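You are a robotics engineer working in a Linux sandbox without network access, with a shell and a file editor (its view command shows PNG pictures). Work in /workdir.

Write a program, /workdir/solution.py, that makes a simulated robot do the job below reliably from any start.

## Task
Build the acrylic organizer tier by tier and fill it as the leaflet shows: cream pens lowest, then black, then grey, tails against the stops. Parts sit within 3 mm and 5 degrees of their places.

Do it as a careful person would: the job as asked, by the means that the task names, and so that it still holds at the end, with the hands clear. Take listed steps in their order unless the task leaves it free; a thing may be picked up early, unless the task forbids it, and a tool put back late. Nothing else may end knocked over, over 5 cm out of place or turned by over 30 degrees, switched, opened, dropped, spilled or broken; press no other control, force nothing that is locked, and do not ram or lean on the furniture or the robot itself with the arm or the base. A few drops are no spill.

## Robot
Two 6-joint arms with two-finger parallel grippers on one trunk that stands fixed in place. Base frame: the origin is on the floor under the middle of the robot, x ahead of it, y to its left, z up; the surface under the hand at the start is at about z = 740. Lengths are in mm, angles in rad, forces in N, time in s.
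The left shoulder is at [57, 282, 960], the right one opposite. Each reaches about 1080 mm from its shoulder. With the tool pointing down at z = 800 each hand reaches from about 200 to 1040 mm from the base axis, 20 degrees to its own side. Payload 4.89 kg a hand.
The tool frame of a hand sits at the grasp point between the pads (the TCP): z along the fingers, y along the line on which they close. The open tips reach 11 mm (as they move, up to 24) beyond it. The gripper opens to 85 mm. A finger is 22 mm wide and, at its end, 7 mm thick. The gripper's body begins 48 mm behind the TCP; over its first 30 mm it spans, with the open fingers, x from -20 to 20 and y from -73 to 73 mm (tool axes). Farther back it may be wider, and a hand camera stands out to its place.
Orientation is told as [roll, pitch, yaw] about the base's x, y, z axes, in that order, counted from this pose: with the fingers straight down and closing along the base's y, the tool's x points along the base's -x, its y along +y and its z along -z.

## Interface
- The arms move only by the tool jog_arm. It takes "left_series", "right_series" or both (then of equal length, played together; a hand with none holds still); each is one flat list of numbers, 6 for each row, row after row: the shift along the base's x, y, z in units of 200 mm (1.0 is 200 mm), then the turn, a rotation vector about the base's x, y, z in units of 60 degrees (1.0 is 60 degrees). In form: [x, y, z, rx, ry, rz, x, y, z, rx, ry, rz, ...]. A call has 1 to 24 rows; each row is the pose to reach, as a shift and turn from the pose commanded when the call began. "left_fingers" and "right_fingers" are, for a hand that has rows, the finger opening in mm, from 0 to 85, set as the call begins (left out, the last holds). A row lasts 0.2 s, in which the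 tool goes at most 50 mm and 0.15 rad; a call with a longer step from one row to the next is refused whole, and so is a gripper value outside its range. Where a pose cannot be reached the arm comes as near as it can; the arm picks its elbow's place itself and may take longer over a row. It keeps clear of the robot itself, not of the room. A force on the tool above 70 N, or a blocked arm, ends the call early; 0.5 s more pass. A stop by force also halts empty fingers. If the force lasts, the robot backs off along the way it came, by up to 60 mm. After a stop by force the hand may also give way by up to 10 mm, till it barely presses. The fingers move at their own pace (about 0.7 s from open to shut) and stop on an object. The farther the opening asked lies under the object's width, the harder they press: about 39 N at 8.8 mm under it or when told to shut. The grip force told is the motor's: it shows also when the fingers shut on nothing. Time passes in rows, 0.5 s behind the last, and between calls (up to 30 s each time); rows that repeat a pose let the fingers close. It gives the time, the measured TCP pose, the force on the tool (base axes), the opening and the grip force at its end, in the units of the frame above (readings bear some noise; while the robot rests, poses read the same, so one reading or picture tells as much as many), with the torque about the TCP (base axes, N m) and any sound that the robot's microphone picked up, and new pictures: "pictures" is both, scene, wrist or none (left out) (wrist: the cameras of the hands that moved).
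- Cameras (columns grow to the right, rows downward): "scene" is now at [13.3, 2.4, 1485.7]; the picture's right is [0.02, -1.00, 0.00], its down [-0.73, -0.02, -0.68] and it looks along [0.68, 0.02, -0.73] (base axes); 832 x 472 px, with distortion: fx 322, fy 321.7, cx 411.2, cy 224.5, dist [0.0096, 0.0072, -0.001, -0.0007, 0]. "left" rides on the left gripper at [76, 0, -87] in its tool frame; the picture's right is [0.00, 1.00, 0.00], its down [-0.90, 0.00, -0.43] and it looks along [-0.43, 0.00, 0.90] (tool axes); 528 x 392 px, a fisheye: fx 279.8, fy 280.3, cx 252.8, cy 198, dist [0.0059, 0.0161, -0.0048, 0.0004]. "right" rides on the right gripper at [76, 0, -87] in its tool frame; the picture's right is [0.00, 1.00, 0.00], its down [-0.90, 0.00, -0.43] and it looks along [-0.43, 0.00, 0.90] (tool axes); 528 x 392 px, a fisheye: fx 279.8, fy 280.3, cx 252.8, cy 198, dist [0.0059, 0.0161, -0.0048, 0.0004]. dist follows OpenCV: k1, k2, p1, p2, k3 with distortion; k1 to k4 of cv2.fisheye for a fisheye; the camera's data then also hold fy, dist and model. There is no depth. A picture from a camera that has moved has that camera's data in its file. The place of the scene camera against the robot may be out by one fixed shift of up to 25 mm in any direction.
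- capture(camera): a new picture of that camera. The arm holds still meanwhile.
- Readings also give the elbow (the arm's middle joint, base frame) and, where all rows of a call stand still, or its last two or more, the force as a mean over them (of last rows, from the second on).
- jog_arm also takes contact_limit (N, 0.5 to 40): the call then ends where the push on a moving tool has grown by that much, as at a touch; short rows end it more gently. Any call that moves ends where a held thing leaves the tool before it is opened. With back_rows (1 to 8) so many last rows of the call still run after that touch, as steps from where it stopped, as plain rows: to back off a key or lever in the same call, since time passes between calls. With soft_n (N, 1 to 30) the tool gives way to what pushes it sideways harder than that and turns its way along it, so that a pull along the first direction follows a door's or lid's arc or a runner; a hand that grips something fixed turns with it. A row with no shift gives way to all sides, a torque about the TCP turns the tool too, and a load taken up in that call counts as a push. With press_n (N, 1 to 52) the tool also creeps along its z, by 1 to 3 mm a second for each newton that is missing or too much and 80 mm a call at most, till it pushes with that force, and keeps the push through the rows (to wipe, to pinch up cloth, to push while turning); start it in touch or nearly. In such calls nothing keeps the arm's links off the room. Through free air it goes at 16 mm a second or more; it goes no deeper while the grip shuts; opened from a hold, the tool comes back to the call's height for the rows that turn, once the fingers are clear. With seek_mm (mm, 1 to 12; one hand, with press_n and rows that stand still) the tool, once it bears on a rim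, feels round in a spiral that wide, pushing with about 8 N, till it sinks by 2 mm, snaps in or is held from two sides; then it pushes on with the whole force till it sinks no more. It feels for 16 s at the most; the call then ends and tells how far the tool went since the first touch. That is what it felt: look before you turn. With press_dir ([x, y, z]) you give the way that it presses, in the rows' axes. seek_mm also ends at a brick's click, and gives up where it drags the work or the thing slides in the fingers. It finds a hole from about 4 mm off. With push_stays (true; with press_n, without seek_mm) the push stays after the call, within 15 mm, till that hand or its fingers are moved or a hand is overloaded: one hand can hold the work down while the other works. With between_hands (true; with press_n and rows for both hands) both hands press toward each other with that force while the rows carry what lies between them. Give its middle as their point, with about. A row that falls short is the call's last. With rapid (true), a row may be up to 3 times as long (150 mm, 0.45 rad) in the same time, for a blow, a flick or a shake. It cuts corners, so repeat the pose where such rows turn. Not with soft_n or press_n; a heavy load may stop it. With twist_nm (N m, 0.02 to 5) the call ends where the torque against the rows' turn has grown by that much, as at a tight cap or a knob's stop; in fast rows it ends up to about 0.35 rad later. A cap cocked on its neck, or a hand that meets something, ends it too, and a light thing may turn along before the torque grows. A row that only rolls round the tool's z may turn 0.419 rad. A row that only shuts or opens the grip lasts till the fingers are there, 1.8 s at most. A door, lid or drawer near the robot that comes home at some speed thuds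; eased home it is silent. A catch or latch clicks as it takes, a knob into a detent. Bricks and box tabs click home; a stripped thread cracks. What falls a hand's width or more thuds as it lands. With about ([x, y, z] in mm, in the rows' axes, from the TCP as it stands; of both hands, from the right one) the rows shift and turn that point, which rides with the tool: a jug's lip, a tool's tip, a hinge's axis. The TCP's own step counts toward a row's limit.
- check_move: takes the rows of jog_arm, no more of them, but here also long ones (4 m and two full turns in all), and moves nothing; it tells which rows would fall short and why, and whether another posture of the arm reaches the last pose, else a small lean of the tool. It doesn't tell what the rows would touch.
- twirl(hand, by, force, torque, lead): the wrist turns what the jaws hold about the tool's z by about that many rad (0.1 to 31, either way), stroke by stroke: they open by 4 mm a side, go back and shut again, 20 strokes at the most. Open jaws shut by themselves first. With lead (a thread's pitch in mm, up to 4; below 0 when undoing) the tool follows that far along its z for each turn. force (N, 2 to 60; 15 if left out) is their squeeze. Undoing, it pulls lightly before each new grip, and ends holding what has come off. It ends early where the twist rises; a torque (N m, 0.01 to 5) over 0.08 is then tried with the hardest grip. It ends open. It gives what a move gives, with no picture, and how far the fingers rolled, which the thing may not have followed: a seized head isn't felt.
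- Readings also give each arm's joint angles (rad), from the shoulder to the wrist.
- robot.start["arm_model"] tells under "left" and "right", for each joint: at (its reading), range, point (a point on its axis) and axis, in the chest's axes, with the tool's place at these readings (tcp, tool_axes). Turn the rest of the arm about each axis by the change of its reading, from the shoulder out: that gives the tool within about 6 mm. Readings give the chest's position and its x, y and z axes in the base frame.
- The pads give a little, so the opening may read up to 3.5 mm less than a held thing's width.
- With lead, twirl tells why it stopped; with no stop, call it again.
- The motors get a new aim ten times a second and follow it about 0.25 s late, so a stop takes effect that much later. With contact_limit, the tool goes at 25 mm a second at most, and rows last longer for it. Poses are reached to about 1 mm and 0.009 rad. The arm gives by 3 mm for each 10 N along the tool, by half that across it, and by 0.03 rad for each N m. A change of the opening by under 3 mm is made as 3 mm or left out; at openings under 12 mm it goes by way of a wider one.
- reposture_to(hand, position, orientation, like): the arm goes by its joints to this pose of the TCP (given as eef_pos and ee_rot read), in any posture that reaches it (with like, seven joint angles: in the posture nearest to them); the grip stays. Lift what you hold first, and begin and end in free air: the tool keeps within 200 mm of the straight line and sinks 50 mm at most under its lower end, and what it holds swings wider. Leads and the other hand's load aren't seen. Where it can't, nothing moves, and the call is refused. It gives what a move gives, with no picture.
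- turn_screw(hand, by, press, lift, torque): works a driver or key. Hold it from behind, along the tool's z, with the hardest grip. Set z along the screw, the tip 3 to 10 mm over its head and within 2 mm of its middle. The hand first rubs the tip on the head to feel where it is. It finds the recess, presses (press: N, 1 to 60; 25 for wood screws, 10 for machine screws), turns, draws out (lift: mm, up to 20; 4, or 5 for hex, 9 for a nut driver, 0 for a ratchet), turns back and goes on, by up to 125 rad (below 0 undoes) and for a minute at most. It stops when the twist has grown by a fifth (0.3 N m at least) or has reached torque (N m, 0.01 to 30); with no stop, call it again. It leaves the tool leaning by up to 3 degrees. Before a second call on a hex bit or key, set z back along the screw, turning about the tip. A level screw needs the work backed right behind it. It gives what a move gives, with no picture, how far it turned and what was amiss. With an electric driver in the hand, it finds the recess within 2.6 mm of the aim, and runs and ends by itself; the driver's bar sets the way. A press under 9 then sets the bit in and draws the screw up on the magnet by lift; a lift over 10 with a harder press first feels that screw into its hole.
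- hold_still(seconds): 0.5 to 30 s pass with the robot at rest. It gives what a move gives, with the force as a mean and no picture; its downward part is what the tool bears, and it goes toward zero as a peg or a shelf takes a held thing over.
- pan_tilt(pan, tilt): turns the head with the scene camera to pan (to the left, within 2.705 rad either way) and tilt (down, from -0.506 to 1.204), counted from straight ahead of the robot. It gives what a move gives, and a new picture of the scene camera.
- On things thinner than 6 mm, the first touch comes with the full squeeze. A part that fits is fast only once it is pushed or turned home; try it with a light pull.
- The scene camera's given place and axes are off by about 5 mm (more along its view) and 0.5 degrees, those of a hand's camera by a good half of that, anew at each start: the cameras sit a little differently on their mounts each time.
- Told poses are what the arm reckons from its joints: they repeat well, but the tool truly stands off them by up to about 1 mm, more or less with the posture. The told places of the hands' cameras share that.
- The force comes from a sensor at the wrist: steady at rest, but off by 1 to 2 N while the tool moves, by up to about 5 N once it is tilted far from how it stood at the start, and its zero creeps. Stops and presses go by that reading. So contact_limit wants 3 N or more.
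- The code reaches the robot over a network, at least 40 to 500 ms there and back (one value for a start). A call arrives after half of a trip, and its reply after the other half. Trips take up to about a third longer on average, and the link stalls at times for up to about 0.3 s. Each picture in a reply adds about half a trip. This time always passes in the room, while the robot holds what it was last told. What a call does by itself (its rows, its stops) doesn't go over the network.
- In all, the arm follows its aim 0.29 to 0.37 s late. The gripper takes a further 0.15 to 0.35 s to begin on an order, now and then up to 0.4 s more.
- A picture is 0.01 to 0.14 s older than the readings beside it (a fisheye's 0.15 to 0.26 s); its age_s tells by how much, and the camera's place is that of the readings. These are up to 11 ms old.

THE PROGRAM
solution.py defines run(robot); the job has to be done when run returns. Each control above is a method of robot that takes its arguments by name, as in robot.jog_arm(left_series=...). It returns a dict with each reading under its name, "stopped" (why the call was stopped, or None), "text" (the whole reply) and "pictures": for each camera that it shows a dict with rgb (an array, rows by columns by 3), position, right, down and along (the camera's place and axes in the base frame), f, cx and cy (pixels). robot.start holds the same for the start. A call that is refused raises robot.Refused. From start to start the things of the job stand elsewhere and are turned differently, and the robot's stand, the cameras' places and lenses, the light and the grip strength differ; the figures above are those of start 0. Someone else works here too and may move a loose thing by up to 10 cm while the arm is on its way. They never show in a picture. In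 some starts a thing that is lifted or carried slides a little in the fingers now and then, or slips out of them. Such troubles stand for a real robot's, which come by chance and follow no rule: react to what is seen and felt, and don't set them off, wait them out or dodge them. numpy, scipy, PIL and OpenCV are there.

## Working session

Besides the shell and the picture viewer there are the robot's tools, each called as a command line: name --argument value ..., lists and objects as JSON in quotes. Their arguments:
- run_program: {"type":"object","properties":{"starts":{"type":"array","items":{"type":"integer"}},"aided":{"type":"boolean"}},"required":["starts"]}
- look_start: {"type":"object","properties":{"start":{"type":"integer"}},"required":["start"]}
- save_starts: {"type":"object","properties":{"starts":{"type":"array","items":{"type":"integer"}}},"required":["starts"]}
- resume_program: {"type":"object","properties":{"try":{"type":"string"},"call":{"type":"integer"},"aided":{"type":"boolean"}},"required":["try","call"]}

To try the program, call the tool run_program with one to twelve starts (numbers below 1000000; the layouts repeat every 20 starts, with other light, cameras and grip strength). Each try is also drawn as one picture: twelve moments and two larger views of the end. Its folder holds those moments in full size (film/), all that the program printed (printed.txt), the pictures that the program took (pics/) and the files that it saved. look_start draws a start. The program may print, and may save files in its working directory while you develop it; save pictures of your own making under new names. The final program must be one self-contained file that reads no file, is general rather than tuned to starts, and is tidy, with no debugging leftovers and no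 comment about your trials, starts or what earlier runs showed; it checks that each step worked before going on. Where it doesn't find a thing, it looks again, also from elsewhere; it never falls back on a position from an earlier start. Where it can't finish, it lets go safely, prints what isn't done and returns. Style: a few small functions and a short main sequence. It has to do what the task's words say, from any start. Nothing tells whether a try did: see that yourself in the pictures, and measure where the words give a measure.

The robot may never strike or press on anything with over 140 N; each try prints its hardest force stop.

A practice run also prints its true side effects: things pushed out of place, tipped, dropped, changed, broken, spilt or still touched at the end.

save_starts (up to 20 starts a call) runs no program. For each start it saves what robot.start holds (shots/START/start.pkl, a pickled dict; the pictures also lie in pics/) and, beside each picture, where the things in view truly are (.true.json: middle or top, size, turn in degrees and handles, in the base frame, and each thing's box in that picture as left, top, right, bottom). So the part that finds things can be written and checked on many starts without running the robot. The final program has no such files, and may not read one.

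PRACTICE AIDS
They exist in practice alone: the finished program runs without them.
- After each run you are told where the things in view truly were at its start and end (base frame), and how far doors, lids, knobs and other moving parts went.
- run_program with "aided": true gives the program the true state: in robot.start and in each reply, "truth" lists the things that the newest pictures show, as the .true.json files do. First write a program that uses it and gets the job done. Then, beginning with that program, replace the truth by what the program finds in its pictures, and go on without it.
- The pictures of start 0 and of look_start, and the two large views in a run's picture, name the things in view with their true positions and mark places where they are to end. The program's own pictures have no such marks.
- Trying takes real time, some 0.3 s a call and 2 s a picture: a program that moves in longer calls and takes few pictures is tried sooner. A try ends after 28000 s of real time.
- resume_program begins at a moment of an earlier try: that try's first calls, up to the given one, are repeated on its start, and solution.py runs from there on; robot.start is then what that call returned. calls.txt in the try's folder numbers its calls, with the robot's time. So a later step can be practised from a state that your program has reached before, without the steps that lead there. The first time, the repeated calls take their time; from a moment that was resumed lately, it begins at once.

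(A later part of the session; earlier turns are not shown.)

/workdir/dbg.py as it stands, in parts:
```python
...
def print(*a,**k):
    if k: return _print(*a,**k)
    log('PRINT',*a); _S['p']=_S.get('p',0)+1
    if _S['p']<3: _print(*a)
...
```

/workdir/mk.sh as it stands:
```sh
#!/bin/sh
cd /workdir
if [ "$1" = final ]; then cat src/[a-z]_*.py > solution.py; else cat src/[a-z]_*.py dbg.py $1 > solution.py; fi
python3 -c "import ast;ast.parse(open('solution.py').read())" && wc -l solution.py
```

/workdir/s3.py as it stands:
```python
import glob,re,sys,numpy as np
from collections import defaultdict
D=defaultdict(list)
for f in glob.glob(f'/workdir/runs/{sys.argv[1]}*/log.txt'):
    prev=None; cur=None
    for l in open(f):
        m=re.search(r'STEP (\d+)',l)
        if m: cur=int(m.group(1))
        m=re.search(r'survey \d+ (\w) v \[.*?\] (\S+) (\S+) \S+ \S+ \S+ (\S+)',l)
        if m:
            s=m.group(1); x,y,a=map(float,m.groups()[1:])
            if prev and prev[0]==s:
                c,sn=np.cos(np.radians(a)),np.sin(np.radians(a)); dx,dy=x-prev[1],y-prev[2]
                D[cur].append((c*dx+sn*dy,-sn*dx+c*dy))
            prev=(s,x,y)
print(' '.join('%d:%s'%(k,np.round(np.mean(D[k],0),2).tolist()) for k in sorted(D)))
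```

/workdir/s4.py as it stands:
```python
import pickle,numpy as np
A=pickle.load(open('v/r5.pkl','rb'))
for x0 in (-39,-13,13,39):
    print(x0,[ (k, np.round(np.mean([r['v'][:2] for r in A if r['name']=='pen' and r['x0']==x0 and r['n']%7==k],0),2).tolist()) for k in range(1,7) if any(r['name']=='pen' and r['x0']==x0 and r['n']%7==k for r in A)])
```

run_program --starts '[7045,7047,7057,7059]'

```text
start 7045: the program ran to its end; ended at 1261 s after 558 calls; force stops 0; side effects: none; picture: runs/032_start7045/film.png
truly, at the start (base frame, mm): organizer base middle [666.0, 118.0, 760.0], turned -5.0 degrees; sign pen middle [511.0, -175.0, 756.0], turned 89.0 degrees; sign pen middle [669.0, -94.0, 756.0], turned -91.0 degrees; sign pen middle [666.0, -234.0, 756.0], turned 89.0 degrees; sign pen middle [512.0, -119.0, 756.0], turned 89.0 degrees; acrylic riser middle [542.0, 360.0, 769.0], turned -87.0 degrees; acrylic riser middle [678.0, 367.0, 769.0], turned -87.0 degrees; acrylic pen rest middle [537.0, 467.0, 757.0], turned -87.0 degrees; technical pen middle [513.0, -91.0, 756.0], turned 89.0 degrees; technical pen middle [668.0, -150.0, 756.0], turned 89.0 degrees; technical pen middle [510.0, -203.0, 756.0], turned -91.0 degrees; technical pen middle [666.0, -206.0, 756.0], turned 89.0 degrees; acrylic riser middle [544.0, 324.0, 769.0], turned -87.0 degrees; acrylic riser middle [680.0, 331.0, 769.0], turned -87.0 degrees; acrylic pen rest middle [673.0, 474.0, 757.0], turned -87.0 degrees; calligraphy pen middle [512.0, -147.0, 756.0], turned 89.0 degrees
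truly, at the end (base frame, mm): organizer base middle [666.0, 119.0, 760.0], turned -5.0 degrees; sign pen middle [651.0, 101.0, 776.0], turned 175.0 degrees; sign pen middle [704.0, 97.0, 776.0], turned 175.0 degrees; sign pen middle [677.0, 99.0, 776.0], turned 176.0 degrees; sign pen middle [625.0, 104.0, 776.0], turned 175.0 degrees; acrylic riser middle [595.0, 126.0, 825.0], turned 175.0 degrees; acrylic riser middle [735.0, 114.0, 825.0], turned 175.0 degrees; acrylic pen rest middle [665.0, 120.0, 851.0], turned -5.0 degrees; technical pen middle [625.0, 105.0, 818.0], turned 173.0 degrees; technical pen middle [651.0, 103.0, 818.0], turned 175.0 degrees; technical pen middle [703.0, 98.0, 818.0], turned 175.0 degrees; technical pen middle [677.0, 100.0, 818.0], turned 175.0 degrees; acrylic riser middle [596.0, 125.0, 783.0], turned 175.0 degrees; acrylic riser middle [735.0, 113.0, 783.0], turned 175.0 degrees; acrylic pen rest middle [665.0, 120.0, 809.0], turned -5.0 degrees; calligraphy pen middle [649.0, 103.0, 860.0], turned 176.0 degrees

start 7047: the program ran to its end; ended at 1286 s after 589 calls; force stops 0; side effects: none; picture: runs/032_start7047/film.png
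truly, at the start (base frame, mm): organizer base middle [640.0, -13.0, 760.0], turned -105.0 degrees; sign pen middle [514.0, -310.0, 756.0], turned 88.0 degrees; sign pen middle [673.0, -231.0, 756.0], turned -92.0 degrees; sign pen middle [668.0, -371.0, 756.0], turned 88.0 degrees; sign pen middle [516.0, -254.0, 756.0], turned 88.0 degrees; acrylic riser middle [517.0, 208.0, 769.0], turned -87.0 degrees; acrylic riser middle [653.0, 215.0, 769.0], turned -87.0 degrees; acrylic pen rest middle [511.0, 315.0, 757.0], turned -87.0 degrees; technical pen middle [517.0, -226.0, 756.0], turned 88.0 degrees; technical pen middle [671.0, -287.0, 756.0], turned 88.0 degrees; technical pen middle [513.0, -338.0, 756.0], turned -92.0 degrees; technical pen middle [669.0, -343.0, 756.0], turned 88.0 degrees; acrylic riser middle [519.0, 172.0, 769.0], turned -87.0 degrees; acrylic riser middle [655.0, 180.0, 769.0], turned -87.0 degrees; acrylic pen rest middle [647.0, 323.0, 757.0], turned -87.0 degrees; calligraphy pen middle [515.0, -282.0, 756.0], turned 88.0 degrees
truly, at the end (base frame, mm): organizer base middle [641.0, -14.0, 760.0], turned -105.0 degrees; sign pen middle [627.0, 4.0, 776.0], turned 75.0 degrees; sign pen middle [620.0, -21.0, 776.0], turned 75.0 degrees; sign pen middle [613.0, -47.0, 776.0], turned 75.0 degrees; sign pen middle [633.0, 28.0, 776.0], turned 74.0 degrees; acrylic riser middle [624.0, -82.0, 825.0], turned -105.0 degrees; acrylic riser middle [660.0, 53.0, 825.0], turned -105.0 degrees; acrylic pen rest middle [643.0, -14.0, 851.0], turned -105.0 degrees; technical pen middle [634.0, 28.0, 818.0], turned 74.0 degrees; technical pen middle [621.0, -22.0, 818.0], turned 76.0 degrees; technical pen middle [627.0, 3.0, 818.0], turned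 76.0 degrees; technical pen middle [614.0, -46.0, 818.0], turned 76.0 degrees; acrylic riser middle [623.0, -82.0, 783.0], turned -105.0 degrees; acrylic riser middle [660.0, 54.0, 783.0], turned -105.0 degrees; acrylic pen rest middle [642.0, -14.0, 809.0], turned -105.0 degrees; calligraphy pen middle [635.0, 29.0, 860.0], turned 75.0 degrees

start 7057: the program ran to its end; ended at 1289 s after 604 calls; force stops 0; side effects: none; picture: runs/032_start7057/film.png
truly, at the start (base frame, mm): organizer base middle [616.0, 74.0, 760.0], turned 137.0 degrees; sign pen middle [622.0, -187.0, 756.0], turned 90.0 degrees; sign pen middle [778.0, -103.0, 756.0], turned -90.0 degrees; sign pen middle [778.0, -243.0, 756.0], turned 90.0 degrees; sign pen middle [622.0, -131.0, 756.0], turned 90.0 degrees; acrylic riser middle [628.0, 308.0, 769.0], turned -86.0 degrees; acrylic riser middle [763.0, 318.0, 769.0], turned -86.0 degrees; acrylic pen rest middle [620.0, 416.0, 757.0], turned -86.0 degrees; technical pen middle [622.0, -103.0, 756.0], turned 90.0 degrees; technical pen middle [778.0, -159.0, 756.0], turned 90.0 degrees; technical pen middle [622.0, -215.0, 756.0], turned -90.0 degrees; technical pen middle [778.0, -215.0, 756.0], turned 90.0 degrees; acrylic riser middle [630.0, 272.0, 769.0], turned -86.0 degrees; acrylic riser middle [766.0, 282.0, 769.0], turned -86.0 degrees; acrylic pen rest middle [756.0, 426.0, 757.0], turned -86.0 degrees; calligraphy pen middle [622.0, -159.0, 756.0], turned 90.0 degrees
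truly, at the end (base frame, mm): organizer base middle [615.0, 70.0, 760.0], turned 136.0 degrees; sign pen middle [619.0, 92.0, 776.0], turned -43.0 degrees; sign pen middle [637.0, 75.0, 776.0], turned -44.0 degrees; sign pen middle [600.0, 110.0, 776.0], turned -44.0 degrees; sign pen middle [656.0, 57.0, 776.0], turned -44.0 degrees; acrylic riser middle [564.0, 118.0, 783.0], turned -44.0 degrees; acrylic riser middle [564.0, 118.0, 825.0], turned -44.0 degrees; acrylic pen rest middle [615.0, 69.0, 809.0], turned 136.0 degrees; technical pen middle [656.0, 55.0, 818.0], turned -43.0 degrees; technical pen middle [637.0, 73.0, 818.0], turned -43.0 degrees; technical pen middle [618.0, 92.0, 818.0], turned -46.0 degrees; technical pen middle [599.0, 109.0, 818.0], turned -43.0 degrees; acrylic riser middle [666.0, 21.0, 783.0], turned -44.0 degrees; acrylic riser middle [666.0, 21.0, 825.0], turned -44.0 degrees; acrylic pen rest middle [615.0, 69.0, 851.0], turned 136.0 degrees; calligraphy pen middle [655.0, 55.0, 860.0], turned -43.0 degrees

start 7059: the program ran to its end; ended at 1334 s after 647 calls; force stops 0; side effects: none; picture: runs/032_start7059/film.png
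truly, at the start (base frame, mm): organizer base middle [561.0, 198.0, 760.0], turned -172.0 degrees; sign pen middle [501.0, -100.0, 756.0], turned 89.0 degrees; sign pen middle [658.0, -17.0, 756.0], turned -91.0 degrees; sign pen middle [657.0, -157.0, 756.0], turned 89.0 degrees; sign pen middle [502.0, -44.0, 756.0], turned 89.0 degrees; acrylic riser middle [527.0, 417.0, 769.0], turned -90.0 degrees; acrylic riser middle [663.0, 417.0, 769.0], turned -90.0 degrees; acrylic pen rest middle [527.0, 525.0, 757.0], turned -90.0 degrees; technical pen middle [502.0, -16.0, 756.0], turned 89.0 degrees; technical pen middle [658.0, -73.0, 756.0], turned 89.0 degrees; technical pen middle [501.0, -128.0, 756.0], turned -91.0 degrees; technical pen middle [657.0, -129.0, 756.0], turned 89.0 degrees; acrylic riser middle [527.0, 381.0, 769.0], turned -90.0 degrees; acrylic riser middle [663.0, 381.0, 769.0], turned -90.0 degrees; acrylic pen rest middle [663.0, 525.0, 757.0], turned -90.0 degrees; calligraphy pen middle [502.0, -72.0, 756.0], turned 89.0 degrees
truly, at the end (base frame, mm): organizer base middle [562.0, 198.0, 760.0], turned -172.0 degrees; sign pen middle [547.0, 214.0, 776.0], turned 8.0 degrees; sign pen middle [572.0, 218.0, 776.0], turned 8.0 degrees; sign pen middle [521.0, 210.0, 776.0], turned 8.0 degrees; sign pen middle [598.0, 221.0, 776.0], turned 8.0 degrees; acrylic riser middle [632.0, 206.0, 825.0], turned 8.0 degrees; acrylic riser middle [493.0, 187.0, 825.0], turned 8.0 degrees; acrylic pen rest middle [563.0, 196.0, 851.0], turned -172.0 degrees; technical pen middle [598.0, 220.0, 818.0], turned 7.0 degrees; technical pen middle [572.0, 217.0, 818.0], turned 6.0 degrees; technical pen middle [547.0, 213.0, 818.0], turned 8.0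 degrees; technical pen middle [521.0, 209.0, 818.0], turned 7.0 degrees; acrylic riser middle [631.0, 207.0, 783.0], turned 8.0 degrees; acrylic riser middle [493.0, 187.0, 783.0], turned 8.0 degrees; acrylic pen rest middle [563.0, 197.0, 809.0], turned -172.0 degrees; calligraphy pen middle [598.0, 220.0, 860.0], turned 8.0 degrees
```

```bash
cd /workdir && python3 summ.py 032 160; python3 s3.py 032; ./mk.sh final; cp solution.py v/cand.py; SOL=v/cand.py python3 r5.py 032 && python3 s4.py; grep -h " seat\|STEP" runs/032_start7057/log.txt | cut -c1-100 | paste - - | awk '{$1="";$2="";print}' | cut -c1-140
```

```text
== 032_start7045 installs 20 [' 1261 END real 799']
    182 s5 !!!SITS NOT 0 pen -0.1 3.2 1.3 -0.3 0.0 0.1 [0.76, 0.67]
== 032_start7047 installs 20 [' 1286 END real 817']
== 032_start7057 installs 20 [' 1289 END real 848']
    595 s19 seat -0.8 -0.5 1.5 -0.1 -0.1 -0.2 11.9 F [ 0.3 -0.1  1.8] stops 6
== 032_start7059 installs 20 [' 1334 END real 866']
    638 s19 seat -0.2 -2.0 1.1 -0.1 0.1 0.4 12.1 F [-0.9  0.1  0.5] stops 16
0:[0.04, 0.59] 1:[-0.22, -0.0] 2:[-0.0, 0.39] 3:[-0.32, 0.42] 4:[0.02, -0.08] 5:[0.01, 0.01] 6:[-0.18, 0.46] 7:[0.32, 0.88] 8:[-0.67, 0.01] 9:[-0.12, -0.04] 10:[-0.22, 0.08] 11:[0.11, 0.07] 12:[0.14, -0.19] 13:[0.06, -0.18] 14:[0.05, 0.77] 15:[-0.19, 0.04] 16:[-0.25, -0.01] 17:[-0.12, 0.02] 18:[0.04, -0.01] 19:[0.08, 0.04]
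1114 solution.py
-39 [(1, [0.11, -0.09]), (2, [-0.32, 0.44]), (3, [-0.2, 0.34]), (4, [-0.09, 0.25]), (5, [0.1, 0.91]), (6, [0.04, 0.67])]
-13 [(2, [-0.03, 0.16]), (3, [-0.38, 0.23]), (4, [-0.11, 0.0]), (5, [-0.11, 0.01]), (6, [-0.11, 0.13])]
13 [(3, [0.02, 0.22]), (4, [-0.47, 0.22]), (5, [-0.3, 0.09]), (6, [-0.35, 0.34])]
39 [(4, [0.09, 0.28]), (5, [0.14, 0.25]), (6, [0.11, 0.68])]
  STEP 0 cream pen real 187 73 220 seat -0.1 -1.2 0.2 0.1 0.1 0.3 11.6 F [-0.9 -1.2 0.5] stops 0
  STEP 1 cream pen real 223 98 270 seat -0.8 -0.1 0.7 0.1 -0.1 -0.2 11.9 F [-0.4 0.4 0.3] stops 0
  STEP 2 cream pen real 252 123 319 seat 0.1 -1.7 0.7 0.1 -0.3 0.1 11.6 F [-0.9 -2.5 1.6] stops 0
  STEP 3 cream pen real 283 148 372 seat -0.4 -1.2 0.5 0.2 -0.0 -0.1 11.6 F [-0.7 -1.2 2. ] stops 0
  STEP 4 acrylic riser real 315 177 434 seat -0.5 0.2 -0.2 0.1 -0.2 0.3 11.9 F [0. 0.8 1.2] stops 1
  STEP 5 acrylic riser real 349 202 480 seat -0.5 -0.0 -0.3 -0.1 0.2 -0.0 11.9 F [-0.1 0.6 1.1] stops 1
  STEP 6 acrylic pen rest real 377 228 530 seat -0.6 0.5 0.4 0.2 0.2 -0.1 11.9 F [-0.6 0.3 0.2] stops 1
  STEP 7 black pen real 400 258 591 seat -0.6 -1.2 0.4 -0.2 0.1 0.1 11.6 F [-1.2 -1. 2. ] stops 0
  STEP 8 black pen real 428 283 643 seat -0.6 -1.9 0.4 -0.4 0.1 -0.2 11.6 F [-0.9 -1.7 1.9] stops 0
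  STEP 9 black pen real 455 308 694 seat -1.0 -1.0 0.7 -0.3 0.2 0.3 11.6 F [-0.2 -1.8 1.5] stops 0
  STEP 10 black pen real 481 333 744 seat -0.7 -1.4 0.4 -0.2 0.1 0.2 11.6 F [-1.1 -1.7 1.2] stops 0
  STEP 11 acrylic riser real 507 363 804 seat -0.1 -0.3 -0.2 -0.3 -0.0 0.1 11.9 F [-0.4 -0.4 1.5] stops 1
  STEP 12 acrylic riser real 541 388 854 seat -0.2 0.1 -0.2 0.0 0.0 0.2 11.9 F [0.2 0.2 1.7] stops 1
  STEP 13 acrylic pen rest real 572 414 906 seat -0.8 0.5 0.1 0.2 0.2 0.2 11.9 F [-0.2 0.1 2.1] stops 1
  STEP 14 grey pen real 602 444 969 seat -0.7 -1.4 0.2 -0.2 0.0 -0.3 11.6 F [-0.6 -1.4 1.2] stops 0
  STEP 15 grey pen real 640 469 1024 seat -0.6 -1.5 0.5 -0.2 0.1 0.1 11.6 F [-0.4 -1.8 1.5] stops 0
  STEP 16 grey pen real 676 494 1077 seat -0.7 -1.6 0.0 -0.2 -0.0 0.0 11.9 F [-0.6 -1.4 1.3] stops 0
  STEP 17 grey pen real 714 519 1131 seat -1.2 -0.3 -0.1 -0.1 -0.2 0.2 11.9 F [-0.2 1.2 1.6] stops 0
  STEP 18 wood rail real 752 549 1190 seat -0.0 0.1 1.3 0.1 0.0 0.0 11.9 F [-0.6 -0.5 0.9] stops 1
  STEP 19 wood rail real 791 595 1273 seat -0.8 -0.5 1.5 -0.1 -0.1 -0.2 11.9 F [ 0.3 -0.1 1.8] stops 6
```

```bash
cd /workdir && python3 - <<'EOF'
import cv2
im=cv2.imread('runs/018_start4019/film.png'); print(im.shape)
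c=im[600:1000,0:1280]
cv2.imwrite('v/a.png',c)
EOF
```

```text
(1000, 1280, 3)
```

View /workdir/v/a.png

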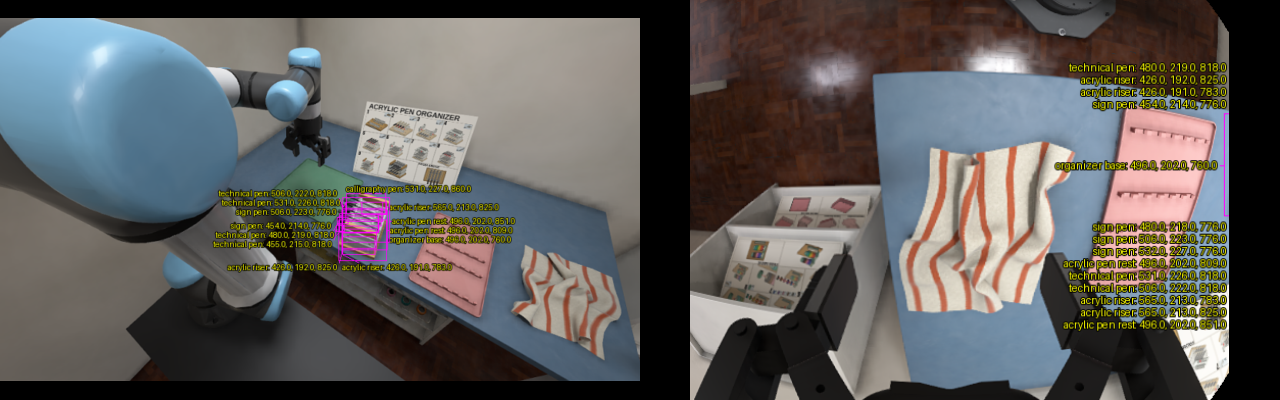

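```bash
cd /workdir && for r in 013 014 018 019 020 021 022 024; do python3 summ.py $r 130 2>/dev/null | grep -v "final off: \[\]" | awk -v r=$r '/^==/{h=$0; next} {if(h){print h; h=""} n++; print}' | grep -v "seat \|REJECT" | head -24; done | cut -c1-170
```

```text
== 013_start2006 installs 20 [' 1062 END real 1495']
    319 s9 slide pen px 0 true (1.3, -0.9, 2.5) tilt 83
== 013_start2011 installs 20 [' 1060 END real 1474']
    263 s8 slide pen px 0 true (0.2, 1.0, 3.5) tilt 84
    326 s10 slide pen px 0 true (0.3, 0.5, 3.8) tilt 83
    440 s14 slide pen px 0 true (0.1, 2.1, 2.9) tilt 81
== 013_start2015 installs 15 ['  940 END real 1562']
    190 s5 slide riser px 0 true (1.0, 1.4, -4.6) tilt 0
    307 s9 slide pen px 0 true (-0.1, 0.6, 3.8) tilt 84
    333 s10 slide pen px 0 true (-1.4, 1.6, 2.2) tilt 84
    418 s13 slide pen rest px 0 true (1.0, 0.5, -4.6) tilt 1
    433 s13 STOP !!!stopped in row 2 (left hand): the held thing left the tool; the commanded pose is now the measured one [625.0, -43.9, 886.
    435 s13 !!!SEAT FAILED -0.4 -1.1 29.6 0.2 0.1 0.2 12.3 stops 7
    480 s13 STOP !!!stopped in row 11 (left hand): the arm was blocked; the commanded pose is now the measured one [645.4, 559.1, 1071.1] 85.1
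    482 s13 STOP !!!stopped in row 4 (left hand): the arm was blocked (forearm on something outside); the commanded pose is now the measured o
    484 s13 STOP !!!stopped in row 2 (left hand): the arm was blocked; the commanded pose is now the measured one [576.8, 580.8, 1069.4] 85.1 
    485 s13 PRINT Stopped: no loose acrylic pen rest was found.
   NOT DONE 7
   final off: [('call', 129.1, 234.1, 16.0, -85.0, 90.0), ('rest', -0.0, 23.1, 121.0, 0.0, 10.0)]
== 013_start2016 installs 21 [' 1117 END real 1593']
    175 s5 STOP !!!stopped in row 5 (left hand): the held thing left the tool; the commanded pose is now the measured one [560.5, 272.8, 818.
    178 s5 !!!SEAT FAILED 0.3 -0.4 28.1 -0.0 -0.2 -0.1 0.0 stops 1
    224 s6 slide pen rest px 0 true (-0.6, -0.2, -2.9) tilt 1
    348 s9 slide pen px 0 true (1.6, -0.4, 3.3) tilt 84
== 014_start3001 installs 20 [' 1218 END real 1792']
    291 s9 slide pen px 0 true (0.8, 1.1, 2.3) tilt 81
== 014_start3002 installs 20 [' 1441 END real 1837']
    258 s7 slide pen px 0 true (-0.6, 0.7, 2.7) tilt 80
== 014_start3004 installs 25 [' 1477 END real 2076']
    378 s11 slide riser px 0 true (0.5, -0.6, -4.0) tilt 0
    429 s13 !!!BASE MOVED 493 0.1
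    429 s13 !!!SEAT FAILED 0.5 -0.7 28.0 0.2 -0.2 0.0 74.9 stops 0
    456 s13 !!!BASE MOVED 492 0.15
    456 s13 !!!SEAT FAILED -0.1 -0.6 27.9 0.1 0.2 0.1 74.9 stops 0
    483 s13 !!!BASE MOVED 492 0.16
    483 s13 !!!SEAT FAILED 0.0 -0.2 27.7 0.1 -0.0 0.0 74.9 stops 0
    510 s13 slide pen rest px 0 true (0.0, 0.1, -3.0) tilt 1
    510 s13 !!!BASE MOVED 492 0.16
    510 s13 !!!SEAT FAILED 0.2 -0.3 27.9 0.4 0.1 0.2 74.9 stops 0
    537 s13 !!!BASE MOVED 491 0.12
    537 s13 !!!SEAT FAILED 0.1 -1.0 27.7 -0.1 0.2 -0.2 74.9 stops 0
    594 s14 slide pen px 0 true (0.3, 0.0, 2.5) tilt 81
   final off: [('call', -40.1, -17.4, 120.0, -180.0, 82.0)]
== 014_start3005 installs 21 [' 1065 END real 1805']
     69 s1 slide pen px 0 true (0.2, 2.6, -0.4) tilt 81
    177 s5 slide riser px 0 true (0.1, -1.2, -5.1) tilt 1
    343 s11 slide riser px 0 true (0.2, -0.9, -12.8) tilt 1
    390 s13 STOP !!!stopped in row 5 (left hand): the held thing left the tool; the commanded pose is now the measured one [528.8, 467.7, 803.
== 018_start4012 installs 20 [' 1192 END real 1962']
     53 s0 slide pen px 0 true (0.1, 1.3, -2.4) tilt 83
   final off: [('sign', 11.5, -21.9, 37.0, 179.0, 82.0)]
== 018_start4013 installs 21 [' 1282 END real 1883']
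    393 s13 !!!PICK FAILED l 26.9 None
== 018_start4014 installs 20 [' 1128 END real 1824']
    336 s11 slide riser px 0 true (-0.4, 1.0, 2.2) tilt 1
    361 s12 slide riser px 0 true (-0.5, -0.1, -4.0) tilt 1
== 018_start4015 installs 20 [' 1134 END real 1821']
     43 s0 slide pen px 0 true (-0.2, -0.7, 3.2) tilt 83
    200 s6 slide pen rest px 0 true (-0.8, -0.3, -5.2) tilt 1
    362 s12 slide riser px 0 true (-1.0, -0.4, -2.1) tilt 0
   final off: [('tech', -39.6, -17.5, 78.0, 177.0, 82.0)]
== 018_start4017 installs 20 [' 1263 END real 1932']
    200 s5 slide riser px 0 true (-0.0, -0.1, -20.6) tilt 0
    226 s6 slide pen rest px 0 true (0.2, -1.3, -5.0) tilt 1
    256 s7 slide pen px 0 true (0.6, 1.1, 3.5) tilt 83
    306 s9 slide pen px 0 true (0.4, -0.3, 2.5) tilt 82
== 018_start4018 installs 20 [' 1425 END real 1960']
     73 s0 slide pen px 0 true (-0.8, 0.6, 3.2) tilt 81
     98 s1 slide pen px 0 true (-1.5, 1.7, 2.5) tilt 83
    249 s5 !!!SITS NOT 3 pen 0.2 2.1 0.7 0.9 -0.0 0.5 [0.0, 0.44]
   final off: [('tech', 12.2, -17.2, 78.0, -179.0, 82.0)]
== 018_start4019 installs 20 [' 1244 END real 2001']
== 019_start3002 installs 16 [' 1199 END real 1438']
    181 s3 NOTE heard thud
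    183 s3 !!!FORCED DROP riser 0.52 635.1 240.1 916.8 -179.6 0.2 172.0 0.0
    183 s3 !!!SEAT FAILED 75.6 -13.9 87.4 -0.1 -0.0 5.8 0.0 stops 0
    198 s3 !!!PICK FAILED l 52.8 None
    210 s3 !!!PICK FAILED l 52.8 None
    222 s3 !!!PICK FAILED l 52.8 None
    234 s3 !!!PICK FAILED l 52.5 None
    252 s3 !!!PICK FAILED r 52.0 None
    272 s3 !!!PICK FAILED r 52.0 None
    290 s3 !!!PICK FAILED l 52.5 None
    302 s3 !!!PICK FAILED l 52.0 None
    320 s3 !!!PICK FAILED r 52.0 None
   NOT DONE 5
   final off: [('rise', -121.7, 12.9, 6.0, -176.0, 90.0), ('call', 228.9, -21.2, 16.0, -174.0, 90.0), ('sign', 156.5, 128.7, 16.0, 6.0, 90.0), ('sign', 200.8, -24.1, 16.0
== 019_start3004 installs 12 [' 1645 END real 1593']
    159 s3 NOTE heard thud
    161 s3 !!!FORCED DROP riser 0.45 490.3 102.5 916.8 179.9 0.3 122.2 0.0
    161 s3 !!!SEAT FAILED 14.0 125.2 87.8 0.1 0.2 67.4 0.0 stops 0
   final off: [('call', 100.9, -251.6, 16.0, 123.0, 90.0), ('sign', 85.3, -228.4, 16.0, 123.0, 90.0), ('sign', 115.8, -275.3, 16.0, 123.0, 90.0), ('sign', 200.1, -119.6, 
== 019_start3006 installs 6 [' 1596 END real 2213']
    168 s4 !!!FORCED DROP riser 0.6 606.0 201.1 943.5 180.0 -0.3 72.5 0.0
    168 s4 !!!SEAT FAILED -111.2 39.3 113.9 0.2 0.0 71.8 0.0 stops 0
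    301 s4 PRINT Stopped: no loose acrylic riser was found.
== 020_start3012 installs 16 [' 1865 END real 1573']
     99 s2 !!!FORCED DROP pen rest 0.05 430.1 392.6 899.2 -179.8 0.0 91.1 0.0
     99 s2 !!!SEAT FAILED 46.6 359.7 73.6 -0.0 0.2 -107.3 0.0 stops 0
    214 s3 !!!PICK FAILED l 53.2 None
    387 s5 slide pen rest px 0 true (-0.1, 0.3, -3.4) tilt 1
   NOT DONE 1
   final off: [('call', -130.1, -172.0, 16.0, 71.0, 90.0), ('sign', -139.2, -198.5, 16.0, 71.0, 90.0), ('sign', -121.0, -145.5, 16.0, 71.0, 90.0), ('sign', -11.2, -302.9,
== 020_start3013 installs 10 ['  668 END real 710']
    168 s5 NOTE heard thud
    170 s5 !!!FORCED DROP pen rest 0.37 604.7 331.6 941.4 -179.8 -0.1 161.6 0.0
    170 s5 !!!SEAT FAILED 257.2 -69.0 73.8 0.5 0.4 -106.7 0.0 stops 0
    279 s7 !!!PICK FAILED l 27.3 None
   final off: [('call', -230.2, 31.0, 16.0, 1.0, 90.0), ('sign', -310.8, -126.9, 16.0, 1.0, 90.0), ('sign', -258.2, 30.0, 16.0, 1.0, 90.0), ('sign', -202.2, 32.0, 16.0, 1
== 020_start3014 installs 9 ['  618 END real 649']
    101 s2 !!!FORCED DROP pen rest 0.86 524.1 65.6 898.8 179.9 0.1 23.3 0.0
    101 s2 !!!SEAT FAILED -25.2 -45.9 73.1 0.2 -0.0 10.1 0.0 stops 0
   final off: [('call', 109.9, 200.4, 16.0, -102.0, 90.0), ('sign', -54.4, 177.8, 16.0, 78.0, 90.0), ('sign', -24.9, 314.7, 16.0, -102.0, 90.0), ('sign', 103.6, 173.1, 16
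== 020_start3015 installs 9 ['  585 END real 576']
     44 s0 slide riser px 0 true (-0.1, 1.5, -19.8) tilt 2
     99 s2 !!!FORCED DROP pen rest 0.01 569.6 314.2 898.8 -179.8 -0.2 84.7 0.0
     99 s2 !!!SEAT FAILED 43.2 -358.8 73.5 0.2 0.1 89.9 0.0 stops 0
    194 s5 slide pen rest px 0 true (-0.2, 1.0, -8.7) tilt 1
   final off: [('call', 128.1, 234.1, 16.0, -85.0, 90.0), ('sign', -35.5, 303.1, 16.0, -85.0, 90.0), ('sign', -22.4, 163.7, 16.0, 95.0, 90.0), ('sign', 125.6, 261.9, 16.0
== 020_start3016 installs 9 ['  519 END real 557']
runs/021_start3012 no log
runs/022_start3012 no log
== 024_start5008 installs 20 [' 1427 END real 743']
   final off: [('tech', 38.6, -17.4, 78.0, -179.0, 82.0), ('call', 38.6, -17.4, 120.0, -180.0, 82.0)]
== 024_start5010 installs 20 [' 1086 END real 639']
    118 s3 slide pen px 0 true (1.4, 2.7, 0.4) tilt 81
    252 s8 slide pen px 0 true (1.6, 1.8, 2.6) tilt 81
    277 s9 slide pen px 0 true (0.1, 0.5, 2.7) tilt 83
   final off: [('call', -14.2, -17.4, 120.0, -175.0, 82.0)]
```

```bash
cd /workdir && ./mk.sh final && cp solution.py v/cand.py && rm -rf src_033 && cp -r src src_033 && cp solution.py src_033_solution.py && awk 'length>120' solution.py; python3 smoke.py | tail -2; grep -n "#" solution.py | cut -c1-150; grep -n "open(\|import" solution.py; md5sum solution.py
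```

```text
1114 solution.py
undefined set() unused {'run', '__init__'}
attrs? set()
16:# ---------------------------------------------------------------- geometry
88:# ---------------------------------------------------------------- the parts
89:# A part's origin is the middle of its underside (of a pen: of its axis); y points to
90:# the stop wall or the pen's tail. An edge sample holds its place, its direction, the
91:# normals of the two faces that meet there and, on the side of a rod, the rod's radius.
151:    boxes: list = ()            # solid stuff, which hides what lies behind it
152:    top: tuple = ()             # half width, half length and height of the outline from above
153:    grips: list = ()            # places for the TCP; the fingers close along their y
154:    spare: float = 3.5          # how far short of those places the fingers may stop
155:    width: float = 12           # what the fingers close on
156:    upright: np.ndarray = None  # of a bar that lies on its side: the bar's own frame
184:# ---------------------------------------------------------------- vision
396:# Brightness of a pen's cap, its silver ring, its barrel and its second ring.
502:# ---------------------------------------------------------------- the arms
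504:PLAY = 8                        # how much wider than a part the fingers open
505:IN_PADS = (1, 0, 1, 0, 1, 0)    # the ways in which a part can sit differently between the pads
521:        self.gain = max(1., 200 / np.percentile(robot.start['pictures'][side]['rgb'].mean(2), 90))  # for a dim camera
607:# ---------------------------------------------------------------- the job
665:SPACE = (-300, -520), (205, 520)    # to work in, from the base; behind it stands the leaflet, beside it a wall
678:    # ---- what is built so far
724:    # ---- getting about
755:    # ---- finding things
869:    # ---- handling things
6:from collections import Counter
7:from dataclasses import dataclass, replace
8:from itertools import product
10:import cv2
11:import numpy as np
12:from numpy.linalg import inv, norm
13:from scipy.spatial.transform import Rotation
0999b8f4ba289fda2cae2bda935ee22e  solution.py
```

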